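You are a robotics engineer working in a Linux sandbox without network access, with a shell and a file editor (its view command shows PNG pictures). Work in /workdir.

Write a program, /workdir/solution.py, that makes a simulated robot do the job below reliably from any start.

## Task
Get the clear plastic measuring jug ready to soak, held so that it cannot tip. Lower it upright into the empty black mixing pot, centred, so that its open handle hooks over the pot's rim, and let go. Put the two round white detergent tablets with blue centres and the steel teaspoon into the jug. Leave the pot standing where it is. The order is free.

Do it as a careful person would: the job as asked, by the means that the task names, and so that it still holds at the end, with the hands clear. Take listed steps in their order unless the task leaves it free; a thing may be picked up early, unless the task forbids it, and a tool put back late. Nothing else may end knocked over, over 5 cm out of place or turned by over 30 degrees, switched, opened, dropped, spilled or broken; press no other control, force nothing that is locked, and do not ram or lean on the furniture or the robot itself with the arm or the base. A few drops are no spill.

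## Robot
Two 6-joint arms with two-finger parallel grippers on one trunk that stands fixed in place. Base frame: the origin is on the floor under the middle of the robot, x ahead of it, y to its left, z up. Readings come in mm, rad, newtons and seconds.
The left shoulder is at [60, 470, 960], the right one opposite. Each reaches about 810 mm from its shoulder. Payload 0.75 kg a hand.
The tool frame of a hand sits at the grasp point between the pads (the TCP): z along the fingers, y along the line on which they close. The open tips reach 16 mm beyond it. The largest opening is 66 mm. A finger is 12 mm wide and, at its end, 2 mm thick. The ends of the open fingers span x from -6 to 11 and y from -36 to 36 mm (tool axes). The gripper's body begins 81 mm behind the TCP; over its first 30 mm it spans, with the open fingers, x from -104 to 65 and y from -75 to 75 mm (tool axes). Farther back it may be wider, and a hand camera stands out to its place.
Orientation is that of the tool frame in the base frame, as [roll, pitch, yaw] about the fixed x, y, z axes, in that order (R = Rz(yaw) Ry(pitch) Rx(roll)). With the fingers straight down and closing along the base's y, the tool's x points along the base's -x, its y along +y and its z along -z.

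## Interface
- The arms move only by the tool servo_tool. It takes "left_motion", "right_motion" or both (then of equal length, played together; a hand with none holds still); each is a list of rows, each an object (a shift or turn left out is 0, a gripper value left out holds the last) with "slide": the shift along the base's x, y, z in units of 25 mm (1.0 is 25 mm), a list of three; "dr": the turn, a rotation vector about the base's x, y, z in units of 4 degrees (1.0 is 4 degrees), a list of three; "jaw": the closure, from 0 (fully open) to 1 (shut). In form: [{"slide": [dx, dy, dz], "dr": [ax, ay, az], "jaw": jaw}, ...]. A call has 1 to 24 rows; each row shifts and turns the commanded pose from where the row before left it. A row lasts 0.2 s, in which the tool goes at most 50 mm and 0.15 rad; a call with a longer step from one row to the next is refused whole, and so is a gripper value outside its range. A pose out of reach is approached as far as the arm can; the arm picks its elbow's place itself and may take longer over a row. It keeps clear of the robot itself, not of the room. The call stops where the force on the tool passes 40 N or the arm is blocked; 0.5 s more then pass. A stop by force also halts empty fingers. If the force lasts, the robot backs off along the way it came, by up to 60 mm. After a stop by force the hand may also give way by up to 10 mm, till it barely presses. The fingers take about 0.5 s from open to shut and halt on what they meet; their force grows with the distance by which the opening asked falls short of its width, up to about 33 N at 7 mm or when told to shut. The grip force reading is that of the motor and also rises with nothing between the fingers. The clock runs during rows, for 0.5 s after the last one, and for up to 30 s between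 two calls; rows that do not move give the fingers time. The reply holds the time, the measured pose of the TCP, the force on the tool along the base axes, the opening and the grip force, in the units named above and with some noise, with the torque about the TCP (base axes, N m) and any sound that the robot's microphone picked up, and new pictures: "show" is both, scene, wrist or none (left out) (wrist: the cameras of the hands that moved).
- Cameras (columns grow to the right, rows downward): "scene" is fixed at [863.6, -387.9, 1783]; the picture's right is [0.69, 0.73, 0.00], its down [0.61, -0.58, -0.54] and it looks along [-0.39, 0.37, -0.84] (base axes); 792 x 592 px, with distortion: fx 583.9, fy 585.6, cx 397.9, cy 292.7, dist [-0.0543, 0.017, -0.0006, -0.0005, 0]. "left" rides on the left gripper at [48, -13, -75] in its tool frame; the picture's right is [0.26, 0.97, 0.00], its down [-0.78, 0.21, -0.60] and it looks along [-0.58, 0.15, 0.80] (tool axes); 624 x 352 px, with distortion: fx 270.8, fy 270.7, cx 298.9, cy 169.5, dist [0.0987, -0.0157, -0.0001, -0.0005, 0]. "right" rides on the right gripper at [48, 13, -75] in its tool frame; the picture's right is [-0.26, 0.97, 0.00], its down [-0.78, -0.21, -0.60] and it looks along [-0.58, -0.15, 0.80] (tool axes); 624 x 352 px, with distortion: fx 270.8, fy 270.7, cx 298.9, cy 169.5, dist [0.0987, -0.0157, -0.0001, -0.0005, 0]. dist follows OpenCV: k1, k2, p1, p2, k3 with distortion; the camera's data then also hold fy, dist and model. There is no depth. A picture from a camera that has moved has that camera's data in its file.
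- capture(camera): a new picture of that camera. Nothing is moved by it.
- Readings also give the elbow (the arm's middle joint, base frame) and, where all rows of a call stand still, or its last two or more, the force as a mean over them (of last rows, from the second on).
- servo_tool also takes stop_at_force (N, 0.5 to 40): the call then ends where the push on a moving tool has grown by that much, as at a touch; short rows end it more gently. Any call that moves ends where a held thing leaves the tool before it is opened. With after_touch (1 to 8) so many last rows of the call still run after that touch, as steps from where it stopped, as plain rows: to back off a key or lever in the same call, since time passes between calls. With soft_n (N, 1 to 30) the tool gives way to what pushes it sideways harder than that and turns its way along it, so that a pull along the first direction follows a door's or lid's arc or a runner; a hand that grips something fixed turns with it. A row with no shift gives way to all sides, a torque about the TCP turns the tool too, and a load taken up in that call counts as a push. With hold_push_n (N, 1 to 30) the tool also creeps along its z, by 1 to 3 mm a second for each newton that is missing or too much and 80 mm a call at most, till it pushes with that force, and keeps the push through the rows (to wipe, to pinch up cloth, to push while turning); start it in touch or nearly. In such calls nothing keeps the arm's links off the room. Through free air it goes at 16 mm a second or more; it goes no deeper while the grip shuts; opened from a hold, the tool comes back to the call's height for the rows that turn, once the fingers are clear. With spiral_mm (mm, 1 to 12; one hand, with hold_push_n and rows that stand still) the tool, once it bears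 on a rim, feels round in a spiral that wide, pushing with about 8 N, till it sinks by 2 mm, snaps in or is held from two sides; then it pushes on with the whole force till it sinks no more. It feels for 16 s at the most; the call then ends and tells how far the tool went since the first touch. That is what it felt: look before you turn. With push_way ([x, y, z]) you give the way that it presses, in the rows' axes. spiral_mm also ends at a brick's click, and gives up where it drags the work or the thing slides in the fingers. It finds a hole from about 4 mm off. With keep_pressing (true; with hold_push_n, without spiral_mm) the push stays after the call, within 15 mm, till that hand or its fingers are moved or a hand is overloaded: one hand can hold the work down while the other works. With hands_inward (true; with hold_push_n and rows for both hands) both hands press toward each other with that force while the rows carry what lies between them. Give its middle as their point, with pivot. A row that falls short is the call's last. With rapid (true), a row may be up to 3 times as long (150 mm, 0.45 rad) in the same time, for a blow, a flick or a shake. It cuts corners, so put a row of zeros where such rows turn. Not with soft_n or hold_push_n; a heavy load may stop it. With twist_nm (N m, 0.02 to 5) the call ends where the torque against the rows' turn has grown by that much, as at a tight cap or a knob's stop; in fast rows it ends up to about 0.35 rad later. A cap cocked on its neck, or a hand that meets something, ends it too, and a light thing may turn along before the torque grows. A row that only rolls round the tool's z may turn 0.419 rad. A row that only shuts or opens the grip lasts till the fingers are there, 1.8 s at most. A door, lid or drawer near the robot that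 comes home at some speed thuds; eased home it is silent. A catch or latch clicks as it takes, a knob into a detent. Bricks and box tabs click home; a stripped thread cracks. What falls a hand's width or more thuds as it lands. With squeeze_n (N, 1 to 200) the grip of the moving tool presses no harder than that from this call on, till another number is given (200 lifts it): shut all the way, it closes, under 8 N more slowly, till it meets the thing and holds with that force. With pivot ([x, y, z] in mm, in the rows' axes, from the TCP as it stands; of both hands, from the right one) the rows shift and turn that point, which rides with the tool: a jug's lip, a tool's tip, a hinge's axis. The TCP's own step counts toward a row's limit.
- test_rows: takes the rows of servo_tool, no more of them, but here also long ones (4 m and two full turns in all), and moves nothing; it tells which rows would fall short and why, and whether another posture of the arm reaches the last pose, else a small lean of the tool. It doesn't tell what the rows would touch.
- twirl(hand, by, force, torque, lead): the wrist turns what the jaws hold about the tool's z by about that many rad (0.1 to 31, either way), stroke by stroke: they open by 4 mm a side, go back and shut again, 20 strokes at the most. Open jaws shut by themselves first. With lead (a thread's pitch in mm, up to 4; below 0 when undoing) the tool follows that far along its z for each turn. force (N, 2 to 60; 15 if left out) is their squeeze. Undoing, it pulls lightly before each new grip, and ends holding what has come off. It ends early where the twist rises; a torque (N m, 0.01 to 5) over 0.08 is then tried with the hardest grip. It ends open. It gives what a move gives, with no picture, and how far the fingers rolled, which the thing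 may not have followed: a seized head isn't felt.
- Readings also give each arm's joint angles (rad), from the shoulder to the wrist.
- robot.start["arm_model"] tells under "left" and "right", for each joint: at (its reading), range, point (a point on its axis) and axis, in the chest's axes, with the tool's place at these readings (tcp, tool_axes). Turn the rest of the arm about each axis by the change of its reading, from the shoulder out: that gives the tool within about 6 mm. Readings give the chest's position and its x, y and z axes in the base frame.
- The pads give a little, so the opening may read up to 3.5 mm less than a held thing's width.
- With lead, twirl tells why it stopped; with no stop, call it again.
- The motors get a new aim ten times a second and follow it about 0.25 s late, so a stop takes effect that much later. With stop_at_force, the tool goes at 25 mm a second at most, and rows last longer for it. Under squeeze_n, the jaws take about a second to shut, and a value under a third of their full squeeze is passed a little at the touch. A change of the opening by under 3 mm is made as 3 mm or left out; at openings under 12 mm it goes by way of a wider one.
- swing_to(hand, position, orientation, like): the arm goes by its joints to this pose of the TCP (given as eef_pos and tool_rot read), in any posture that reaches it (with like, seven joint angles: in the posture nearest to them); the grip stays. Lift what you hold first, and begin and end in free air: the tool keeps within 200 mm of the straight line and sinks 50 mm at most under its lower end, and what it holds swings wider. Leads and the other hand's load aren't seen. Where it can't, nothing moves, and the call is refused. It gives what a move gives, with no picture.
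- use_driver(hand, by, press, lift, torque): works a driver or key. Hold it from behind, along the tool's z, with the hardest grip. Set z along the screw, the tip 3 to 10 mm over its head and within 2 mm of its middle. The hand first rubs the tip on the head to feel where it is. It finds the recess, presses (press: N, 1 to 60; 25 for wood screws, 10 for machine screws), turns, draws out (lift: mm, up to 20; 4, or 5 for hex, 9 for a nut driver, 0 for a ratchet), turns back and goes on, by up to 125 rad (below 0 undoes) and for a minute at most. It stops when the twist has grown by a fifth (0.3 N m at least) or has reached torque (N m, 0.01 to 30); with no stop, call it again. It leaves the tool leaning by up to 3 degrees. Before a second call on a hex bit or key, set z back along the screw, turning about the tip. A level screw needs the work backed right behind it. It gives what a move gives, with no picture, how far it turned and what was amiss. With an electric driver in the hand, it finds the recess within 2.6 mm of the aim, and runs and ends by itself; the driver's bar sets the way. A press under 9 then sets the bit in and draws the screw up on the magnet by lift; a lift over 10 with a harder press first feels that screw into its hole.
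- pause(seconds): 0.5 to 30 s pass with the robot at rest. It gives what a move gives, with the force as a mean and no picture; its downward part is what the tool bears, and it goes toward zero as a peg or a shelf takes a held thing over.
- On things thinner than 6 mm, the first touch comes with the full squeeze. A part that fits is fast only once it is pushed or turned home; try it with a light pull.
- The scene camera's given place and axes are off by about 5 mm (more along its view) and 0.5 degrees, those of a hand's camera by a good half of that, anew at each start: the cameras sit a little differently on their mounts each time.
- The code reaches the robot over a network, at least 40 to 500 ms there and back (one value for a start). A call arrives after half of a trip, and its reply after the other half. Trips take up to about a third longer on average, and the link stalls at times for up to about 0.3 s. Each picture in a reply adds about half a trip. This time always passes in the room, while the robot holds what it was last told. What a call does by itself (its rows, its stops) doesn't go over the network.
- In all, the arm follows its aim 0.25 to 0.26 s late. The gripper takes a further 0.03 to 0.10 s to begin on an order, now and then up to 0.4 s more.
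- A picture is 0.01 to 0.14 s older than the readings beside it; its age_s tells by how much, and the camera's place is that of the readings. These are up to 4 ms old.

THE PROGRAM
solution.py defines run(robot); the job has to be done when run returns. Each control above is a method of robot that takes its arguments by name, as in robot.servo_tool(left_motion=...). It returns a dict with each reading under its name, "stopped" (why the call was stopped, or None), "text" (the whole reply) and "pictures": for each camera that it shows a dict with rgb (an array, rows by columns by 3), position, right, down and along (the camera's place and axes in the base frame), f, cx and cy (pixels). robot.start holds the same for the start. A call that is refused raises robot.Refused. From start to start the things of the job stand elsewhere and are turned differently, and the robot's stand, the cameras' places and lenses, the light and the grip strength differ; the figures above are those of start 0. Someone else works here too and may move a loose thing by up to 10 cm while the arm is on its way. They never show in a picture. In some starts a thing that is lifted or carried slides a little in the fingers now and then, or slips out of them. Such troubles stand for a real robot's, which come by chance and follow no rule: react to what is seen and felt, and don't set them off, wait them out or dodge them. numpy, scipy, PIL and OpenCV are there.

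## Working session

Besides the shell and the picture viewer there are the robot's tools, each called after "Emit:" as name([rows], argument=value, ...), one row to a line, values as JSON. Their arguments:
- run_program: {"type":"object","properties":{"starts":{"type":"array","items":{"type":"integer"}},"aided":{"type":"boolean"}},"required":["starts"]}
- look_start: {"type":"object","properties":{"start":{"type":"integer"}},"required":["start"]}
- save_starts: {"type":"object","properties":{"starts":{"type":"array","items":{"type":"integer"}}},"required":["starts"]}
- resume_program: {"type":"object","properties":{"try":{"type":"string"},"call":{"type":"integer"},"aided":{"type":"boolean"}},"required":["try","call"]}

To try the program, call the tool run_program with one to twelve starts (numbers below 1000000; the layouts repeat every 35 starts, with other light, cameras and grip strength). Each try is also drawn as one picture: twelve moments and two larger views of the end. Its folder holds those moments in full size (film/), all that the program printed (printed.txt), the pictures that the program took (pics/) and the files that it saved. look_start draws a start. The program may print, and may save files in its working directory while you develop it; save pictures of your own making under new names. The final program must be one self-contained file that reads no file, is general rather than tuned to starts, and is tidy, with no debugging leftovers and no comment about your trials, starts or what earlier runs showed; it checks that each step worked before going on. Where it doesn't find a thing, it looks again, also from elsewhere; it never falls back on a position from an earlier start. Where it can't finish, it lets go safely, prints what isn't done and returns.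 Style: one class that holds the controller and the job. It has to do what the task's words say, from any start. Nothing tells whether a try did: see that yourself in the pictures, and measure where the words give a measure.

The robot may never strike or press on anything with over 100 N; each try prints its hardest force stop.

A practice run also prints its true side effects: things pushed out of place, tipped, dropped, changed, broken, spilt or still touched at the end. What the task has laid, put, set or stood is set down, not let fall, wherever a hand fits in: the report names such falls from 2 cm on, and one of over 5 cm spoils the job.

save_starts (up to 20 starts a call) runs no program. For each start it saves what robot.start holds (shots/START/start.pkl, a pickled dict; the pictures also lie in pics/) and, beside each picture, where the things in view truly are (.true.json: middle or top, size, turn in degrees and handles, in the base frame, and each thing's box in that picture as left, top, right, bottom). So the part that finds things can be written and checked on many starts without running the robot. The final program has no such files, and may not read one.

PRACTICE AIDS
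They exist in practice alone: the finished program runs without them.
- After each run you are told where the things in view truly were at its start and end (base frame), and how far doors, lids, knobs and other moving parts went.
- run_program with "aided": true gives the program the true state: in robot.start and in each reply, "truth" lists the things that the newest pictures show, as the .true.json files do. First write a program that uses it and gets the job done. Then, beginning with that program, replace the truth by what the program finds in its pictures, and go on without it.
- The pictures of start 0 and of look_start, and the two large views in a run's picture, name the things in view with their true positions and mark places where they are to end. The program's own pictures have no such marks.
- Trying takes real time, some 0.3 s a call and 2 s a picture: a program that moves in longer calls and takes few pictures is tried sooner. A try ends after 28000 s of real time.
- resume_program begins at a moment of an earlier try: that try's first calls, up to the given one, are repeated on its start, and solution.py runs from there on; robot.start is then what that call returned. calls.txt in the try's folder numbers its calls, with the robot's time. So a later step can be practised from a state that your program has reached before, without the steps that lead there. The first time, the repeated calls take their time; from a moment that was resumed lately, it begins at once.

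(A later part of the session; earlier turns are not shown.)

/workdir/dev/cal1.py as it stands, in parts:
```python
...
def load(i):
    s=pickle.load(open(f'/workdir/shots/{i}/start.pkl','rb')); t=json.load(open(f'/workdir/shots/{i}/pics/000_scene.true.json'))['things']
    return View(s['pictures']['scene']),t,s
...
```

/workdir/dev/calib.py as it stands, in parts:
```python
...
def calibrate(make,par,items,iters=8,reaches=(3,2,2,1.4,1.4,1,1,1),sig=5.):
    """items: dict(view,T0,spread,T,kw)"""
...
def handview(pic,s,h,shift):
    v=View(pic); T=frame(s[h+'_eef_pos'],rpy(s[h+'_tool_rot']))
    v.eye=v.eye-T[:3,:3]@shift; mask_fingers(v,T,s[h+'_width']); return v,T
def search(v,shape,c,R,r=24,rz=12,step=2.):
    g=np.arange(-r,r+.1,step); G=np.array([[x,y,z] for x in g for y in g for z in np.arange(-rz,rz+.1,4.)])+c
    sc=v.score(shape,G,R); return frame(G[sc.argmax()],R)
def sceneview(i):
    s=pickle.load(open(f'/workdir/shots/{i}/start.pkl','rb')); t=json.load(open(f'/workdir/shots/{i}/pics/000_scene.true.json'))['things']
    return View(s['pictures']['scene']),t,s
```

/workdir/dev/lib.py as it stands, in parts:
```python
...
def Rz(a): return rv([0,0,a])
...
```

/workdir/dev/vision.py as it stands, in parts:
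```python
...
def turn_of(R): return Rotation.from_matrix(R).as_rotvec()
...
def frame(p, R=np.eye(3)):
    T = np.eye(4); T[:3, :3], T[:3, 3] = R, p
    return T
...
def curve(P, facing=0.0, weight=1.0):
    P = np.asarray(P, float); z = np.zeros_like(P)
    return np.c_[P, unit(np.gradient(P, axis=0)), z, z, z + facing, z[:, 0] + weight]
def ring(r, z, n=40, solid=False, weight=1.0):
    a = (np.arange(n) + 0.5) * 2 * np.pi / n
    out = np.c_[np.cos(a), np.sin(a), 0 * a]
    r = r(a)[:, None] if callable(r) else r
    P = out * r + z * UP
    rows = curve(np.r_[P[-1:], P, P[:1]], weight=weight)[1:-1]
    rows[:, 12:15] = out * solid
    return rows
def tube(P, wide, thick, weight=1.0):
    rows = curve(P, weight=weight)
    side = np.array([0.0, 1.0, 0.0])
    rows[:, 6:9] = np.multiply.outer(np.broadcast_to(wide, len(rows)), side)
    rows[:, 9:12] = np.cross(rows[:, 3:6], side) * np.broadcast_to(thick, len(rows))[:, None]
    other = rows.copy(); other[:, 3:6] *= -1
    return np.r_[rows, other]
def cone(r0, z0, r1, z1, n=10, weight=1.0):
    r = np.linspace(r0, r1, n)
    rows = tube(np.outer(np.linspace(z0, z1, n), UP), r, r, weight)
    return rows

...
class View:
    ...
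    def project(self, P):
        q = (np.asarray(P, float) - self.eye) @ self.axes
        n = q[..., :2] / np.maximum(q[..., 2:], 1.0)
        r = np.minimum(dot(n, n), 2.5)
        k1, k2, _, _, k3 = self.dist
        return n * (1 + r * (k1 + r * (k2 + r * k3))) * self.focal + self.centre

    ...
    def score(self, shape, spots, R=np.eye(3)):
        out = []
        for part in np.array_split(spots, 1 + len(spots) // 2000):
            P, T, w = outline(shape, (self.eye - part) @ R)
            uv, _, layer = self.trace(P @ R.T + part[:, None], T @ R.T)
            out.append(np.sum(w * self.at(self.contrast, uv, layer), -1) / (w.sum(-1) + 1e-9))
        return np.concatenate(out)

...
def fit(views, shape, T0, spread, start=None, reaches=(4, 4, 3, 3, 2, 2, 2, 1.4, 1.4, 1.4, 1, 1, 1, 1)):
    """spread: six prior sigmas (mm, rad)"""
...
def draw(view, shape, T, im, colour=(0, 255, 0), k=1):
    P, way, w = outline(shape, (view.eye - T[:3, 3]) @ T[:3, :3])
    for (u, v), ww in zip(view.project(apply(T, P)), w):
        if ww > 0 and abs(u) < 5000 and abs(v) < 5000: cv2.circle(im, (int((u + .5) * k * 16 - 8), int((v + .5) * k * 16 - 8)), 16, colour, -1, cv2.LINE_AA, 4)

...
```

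View /workdir/dev/m1.png

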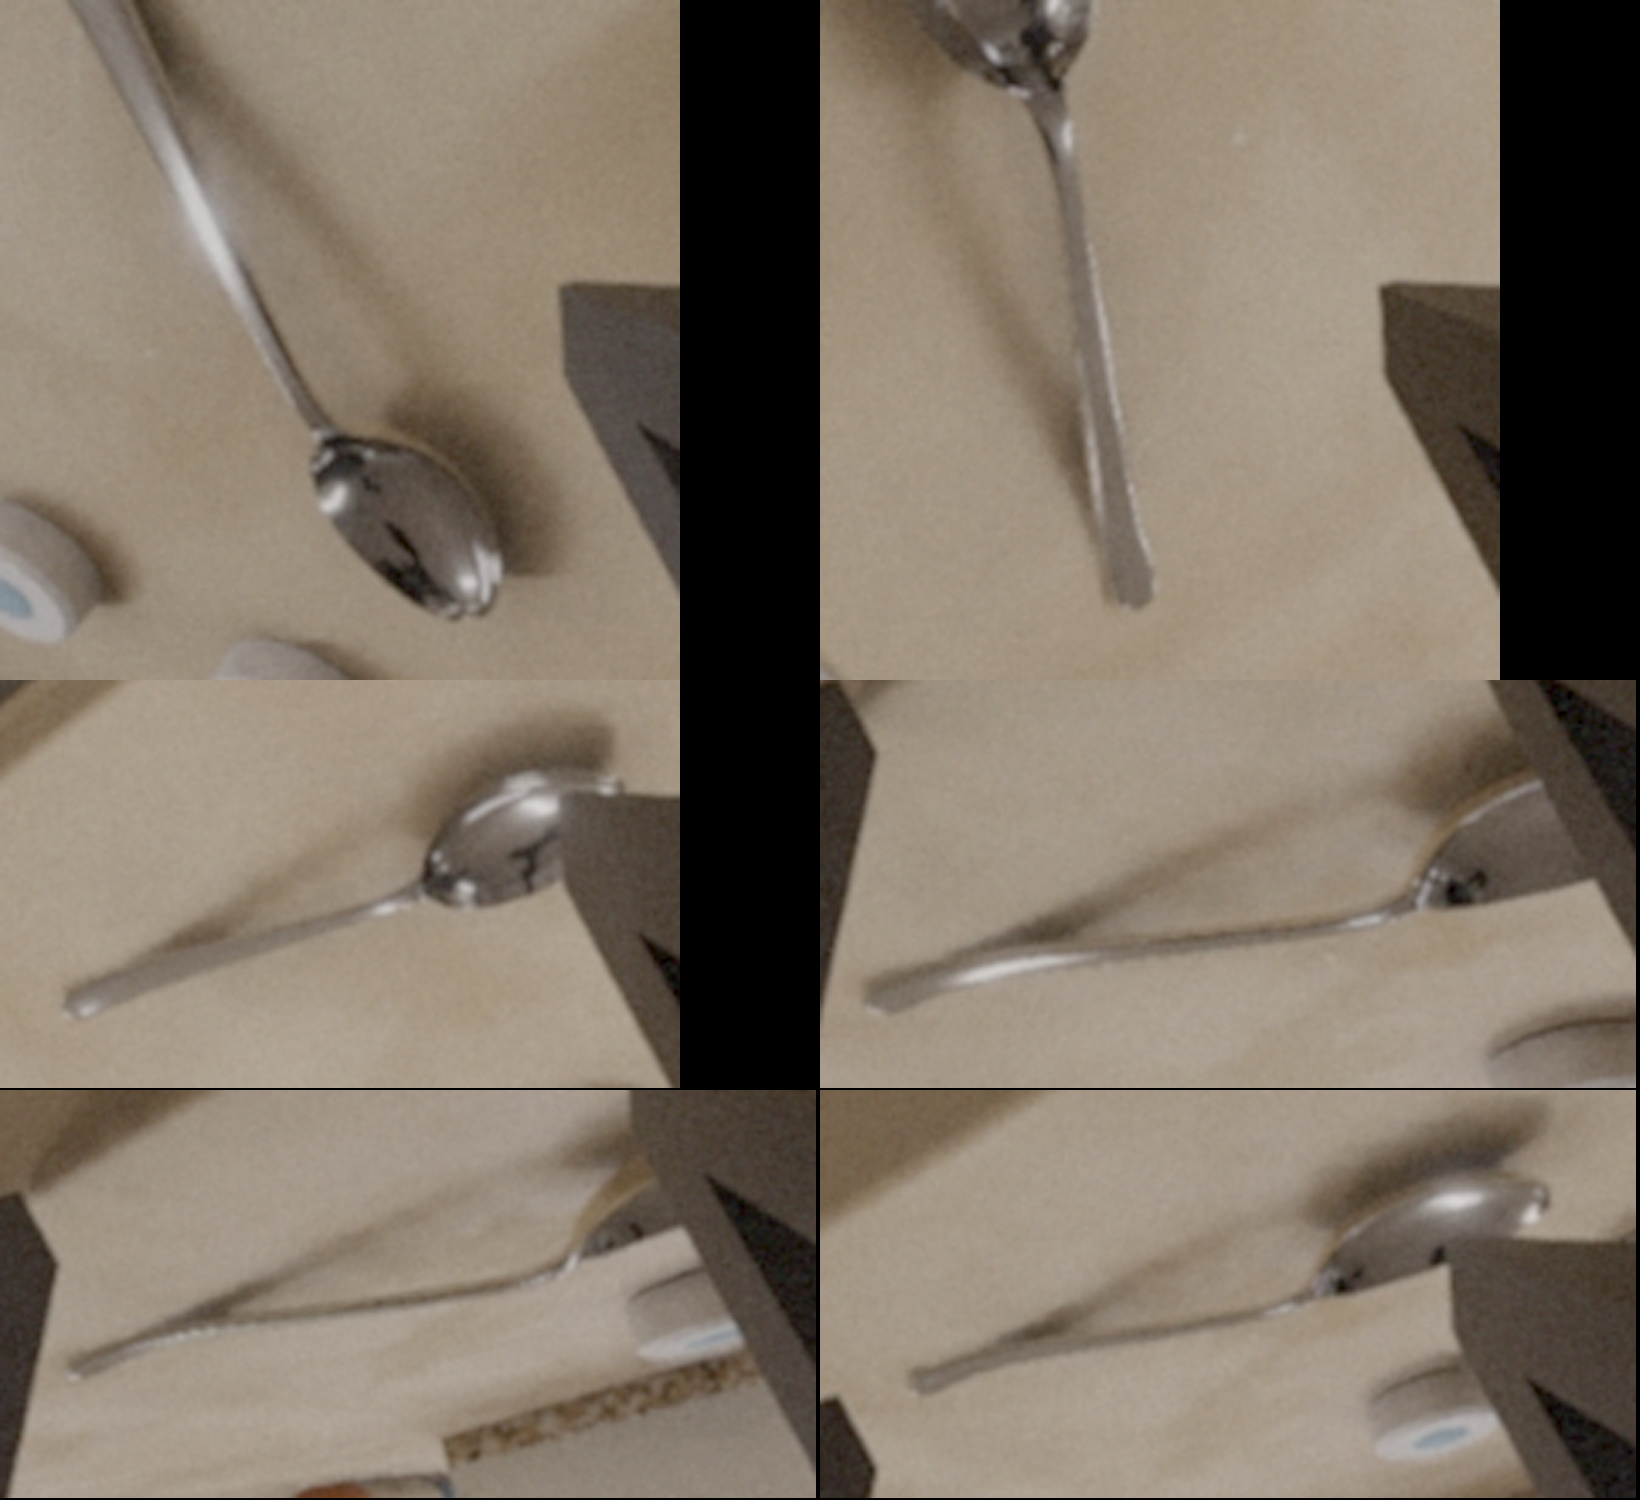

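```bash
cd /workdir/dev; cat > cal5.py <<'EOF'
from calib import *
from lib import Rz
def spoon_shape(a=22.5,b=14.5,cx=47.5,zr=11.,egg=0.,sl=0.,z0=11.,z1=12.,z2=7.,z3=2.,z4=1.5,z5=4.,w0=2.,w1=2.,w2=3.,w3=3.6,w4=4.,xe=-70.):
    t=(np.arange(30)+.5)*2*np.pi/30; t=np.r_[t[-1],t,t[0]]
    bowl=curve(np.c_[cx+a*np.cos(t),b*np.sin(t)*(1-egg*np.cos(t)),zr+sl*np.cos(t)])[1:-1]
    bowl=bowl[np.abs(t[1:-1]-np.pi)>.2]
    x=np.linspace(-67,21,18)
    z=np.interp(x,[-70,-52,-38,-15,10,24],[z5,z4,z3,z2,z1,z0]); w=np.interp(x,[-66,-45,-15,10,22],[w4,w3,w2,w1,w0])
    end=curve([[xe,y,z5] for y in (-2,0,2)])
    return np.r_[bowl,tube(np.c_[x,0*x,z],w,1.),end]
def tab(r=19.2,h=15.7,rblue=8.5,zblue=16.5,rb=18.7,zb=1.5,rs=19.5):
    return np.r_[ring(r,h,32),ring(rblue,zblue,24),ring(rb,zb,32,True,.6),cone(rs,5,rs,11,3)]
log=pickle.load(open('/workdir/runs/011_start4/log.pkl','rb'))
items=[]; tabs=[]
for tag,c,r,s in log:
    v,_=handview(r['pictures'][c],s,c,np.array([2,-1.2,1.2])); R=Rz(np.radians(125)); p=np.array([570,-195,860.])
    best=max(((v.score(spoon_shape(),search(v,spoon_shape(),p,R@Rz(d),14,12,1.)[None,:3,3],R@Rz(d))[0],d) for d in (-.04,0,.04)))
    items.append(dict(view=v,T0=frame(p,R),spread=[15,15,15,.02,.02,.04],T=search(v,spoon_shape(),p,R@Rz(best[1]),14,12,1.)))
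    p=np.array([569,-74,860.]); T=search(v,tab(),p,np.eye(3),16,16,1.)
    if fit([v],tab(),T,[3,3,3,.02,.02,1e-4],reaches=(1,1))[2]>50: tabs.append(dict(view=v,T0=frame(p),spread=[15,15,15,.03,.03,1e-4],T=T))
par=calibrate(spoon_shape,dict(a=22.5,cx=47.5,zr=11.,egg=0.,sl=0.01,z0=11.,z1=12.,z2=7.,z3=2.,z5=4.,w0=2.,w1=2.,w2=3.,w3=3.6,w4=4.),items,reaches=(3,2,2,1.4,1.4,1.4,1,1,1,1),sig=2.)
for it in items: print(it['T'][:3,3]-it['T0'][:3,3],np.degrees(turn_of(it['T'][:3,:3]@it['T0'][:3,:3].T)),round(it['q'],2))
log=pickle.load(open('/workdir/runs/003_start0/log.pkl','rb')); L={(t,c):r['pictures'][c] for t,c,r in log}
for tag,c in (('a',[643,-92]),('a',[519,-119]),('b',[643,-92]),('c',[643,-92]),('d',[643,-92])):
    v=View(L[tag,'right']); c=np.r_[c,860.]
    tabs.append(dict(view=v,T0=frame(c),spread=[15,15,15,.04,.04,1e-4],T=search(v,tab(),c,np.eye(3),16,12,1.)))
tp=calibrate(tab,dict(r=19.2,h=15.7,rblue=8.5,zblue=16.5,rb=18.7,zb=1.5),tabs,reaches=(1.4,1.4,1,1,1,1,1,1),sig=1.)
for it in tabs: print(it['T'][:3,3]-it['T0'][:3,3],np.degrees(turn_of(it['T'][:3,:3]@it['T0'][:3,:3].T)),round(it['q'],2))
ims=[]
for it in items:
    v=it['view']; k=2.
    im=cv2.resize(v.rgb[:,:,::-1],None,fx=k,fy=k,interpolation=cv2.INTER_CUBIC); im=np.uint8(255*(im/255.)**.6); draw(v,spoon_shape(**par),it['T'],im,k=k)
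    for t in tabs:
        if t['view'] is v: draw(v,tab(**tp),t['T'],im,k=k)
    ims.append(im[:540,400:1000])
cv2.imwrite('m1.png',np.vstack([np.hstack(ims[:3]),np.hstack(ims[3:6]),np.hstack(ims[5:8])]))
EOF
time python cal5.py
```

```text
{'a': 21.6, 'cx': 47.35, 'zr': 8.19, 'egg': 0.09, 'sl': -0.02, 'z0': 11.31, 'z1': 11.76, 'z2': 7.98, 'z3': 2.57, 'z5': 4.29, 'w0': 0.63, 'w1': 1.34, 'w2': 2.46, 'w3': 4.53, 'w4': 5.11} q 0.729
[ 0.95 -1.09 -4.47] [-0.26 -0.13  1.65] 0.76
[-1.93 -2.8   3.02] [-0.19 -0.23  1.15] 0.72
[ 0.39  3.86 -3.61] [-0.27  0.    0.5 ] 0.73
[-0.81  6.84 -3.52] [-0.37 -0.2   0.3 ] 0.74
[-0.18  6.77 -3.94] [-0.17 -0.09  0.02] 0.73
[-2.    3.8  -4.22] [-0.39 -0.6   1.83] 0.74
[ 1.16 -1.66 -3.72] [-0.09 -0.27  1.16] 0.74
[-2.71  5.14 -7.78] [-0.25  0.07  0.  ] 0.66
{'r': 19.42, 'h': 15.04, 'rblue': 8.15, 'zblue': 16.58, 'rb': 19.04, 'zb': 2.08} q 0.797
[-5.5   1.1  -9.23] [ 0.02 -0.01  0.  ] 0.79
[ 4.84 -3.07 -0.07] [-0.25 -0.26  0.  ] 0.77
[ 3.05 -4.74  0.08] [-0.42 -0.31  0.  ] 0.82
[-0.16 -0.46  3.3 ] [-0.3  -0.61  0.  ] 0.78
[-5.37  2.46  3.56] [-0.4  -1.57  0.  ] 0.81
[-7.36  5.47  3.11] [-0.5  -2.68  0.  ] 0.81
real	0m19.813s
user	0m19.666s
sys	0m0.340s
```

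View /workdir/dev/m1.png

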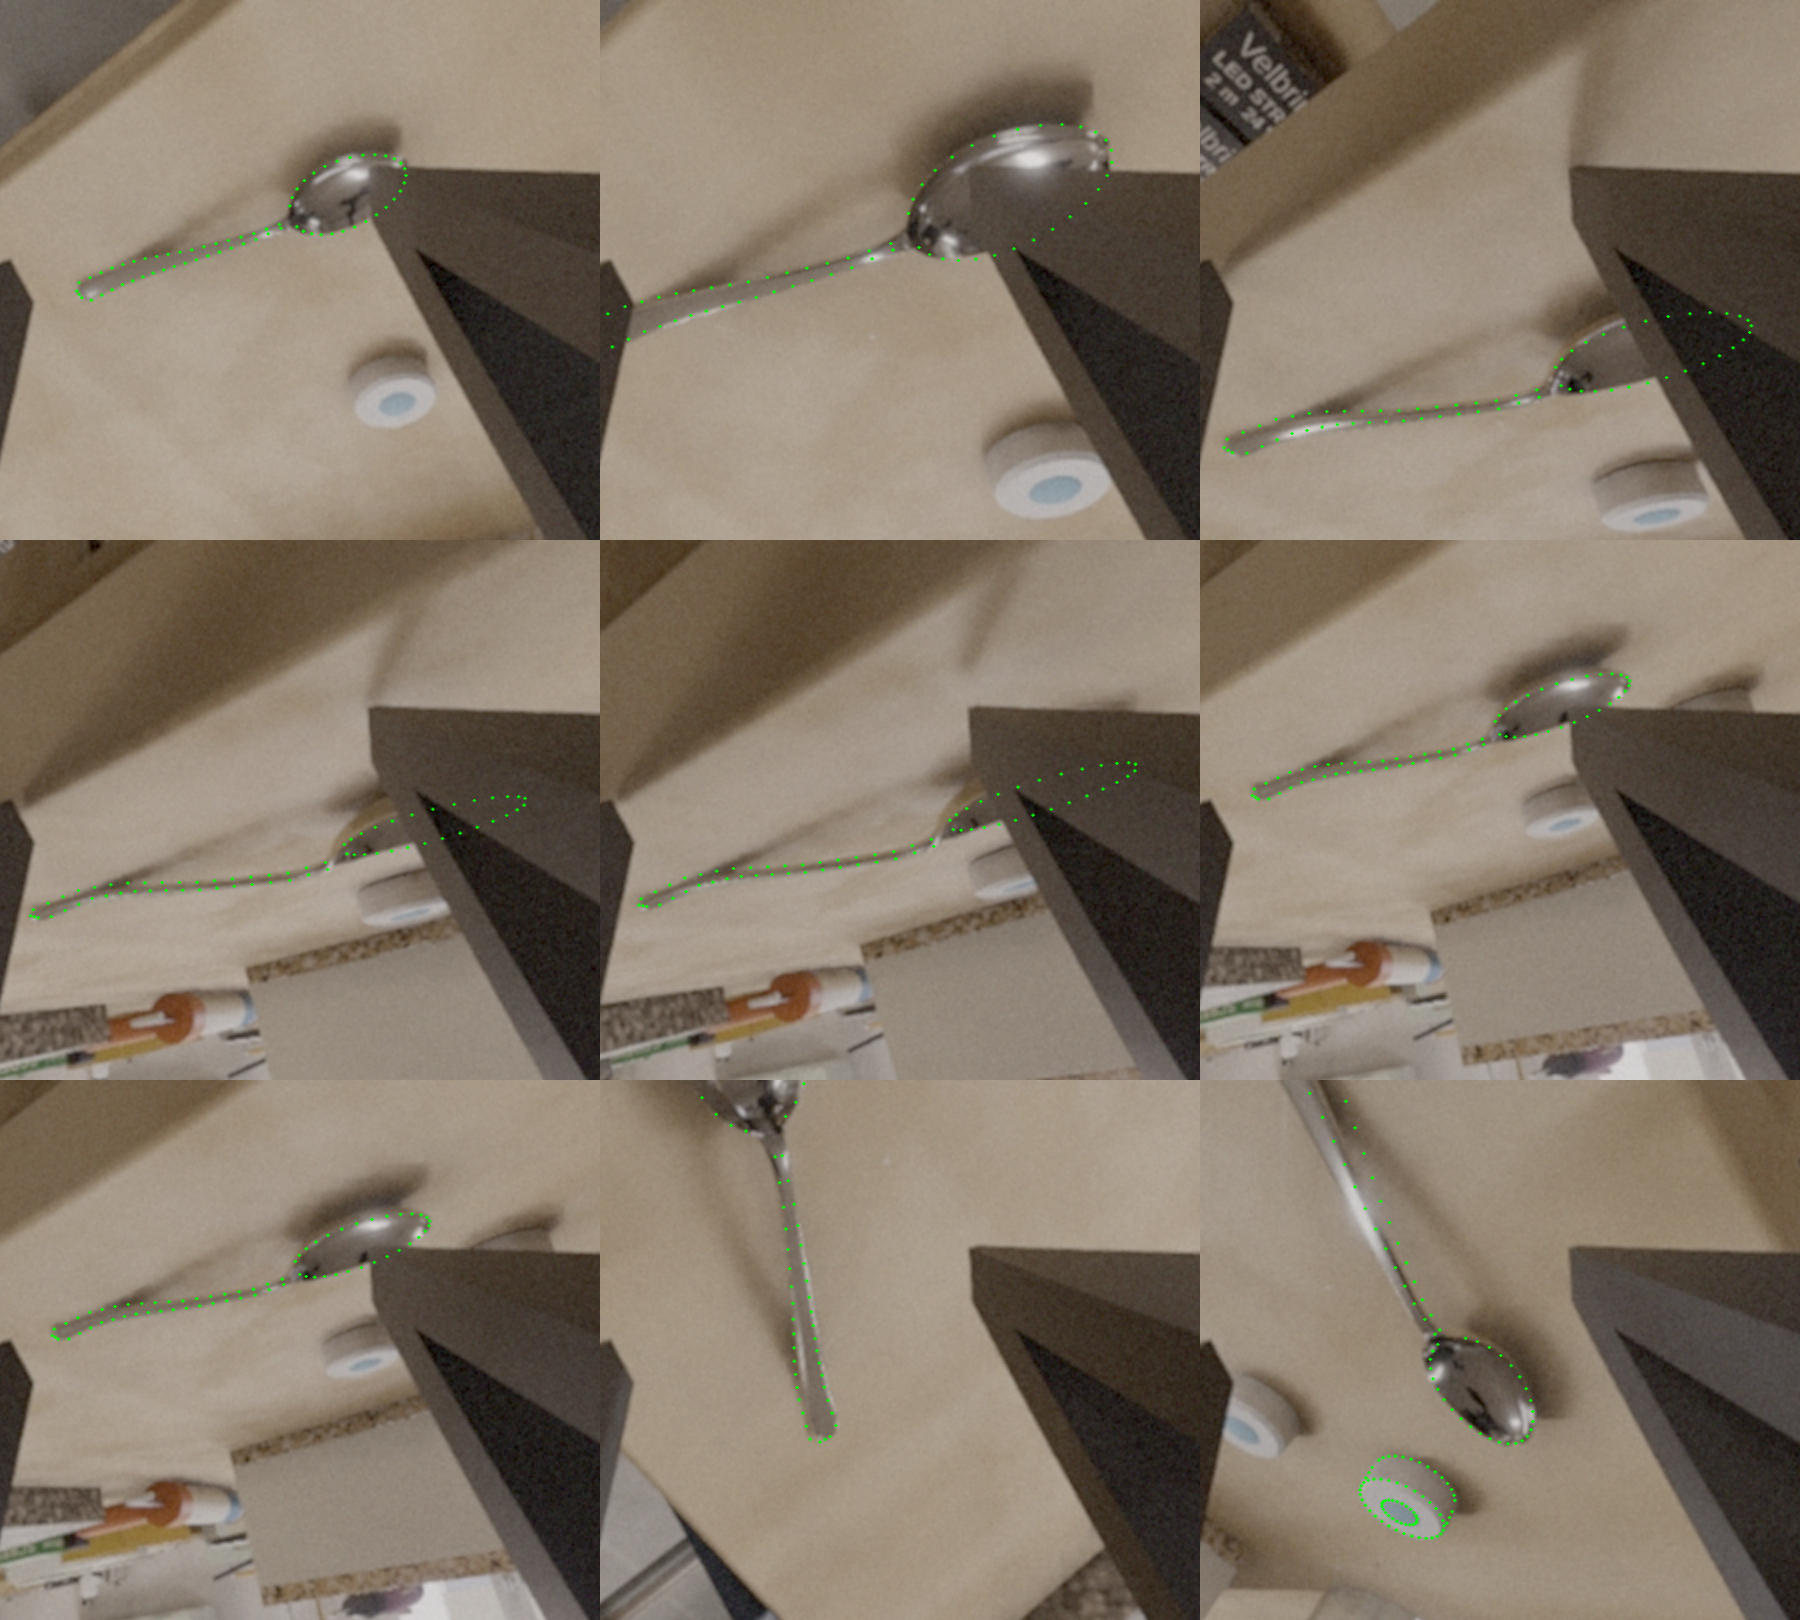

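```bash
cd /workdir/dev
cat > rect.py <<'EOF'
from calib import *
import sys
ims=[]
for i in range(int(sys.argv[1]),int(sys.argv[2])):
    v,t,s=sceneview(i)
    y,x=np.meshgrid(np.arange(420,-500,-2.6),np.arange(950,200,-2.6))
    uv=np.float32(v.project(np.dstack([x,y,0*x+860])))
    im=cv2.remap(v.rgb[:,:,::-1].copy(),uv[...,0],uv[...,1],cv2.INTER_LINEAR); cv2.putText(im,str(i),(3,16),0,.6,(0,255,0),2); ims.append(im)
cv2.imwrite('m1.png',np.vstack([np.hstack(ims[k:k+5]) for k in range(0,len(ims),5)]))
EOF
python rect.py 0 30
```

```text
(no output)
```

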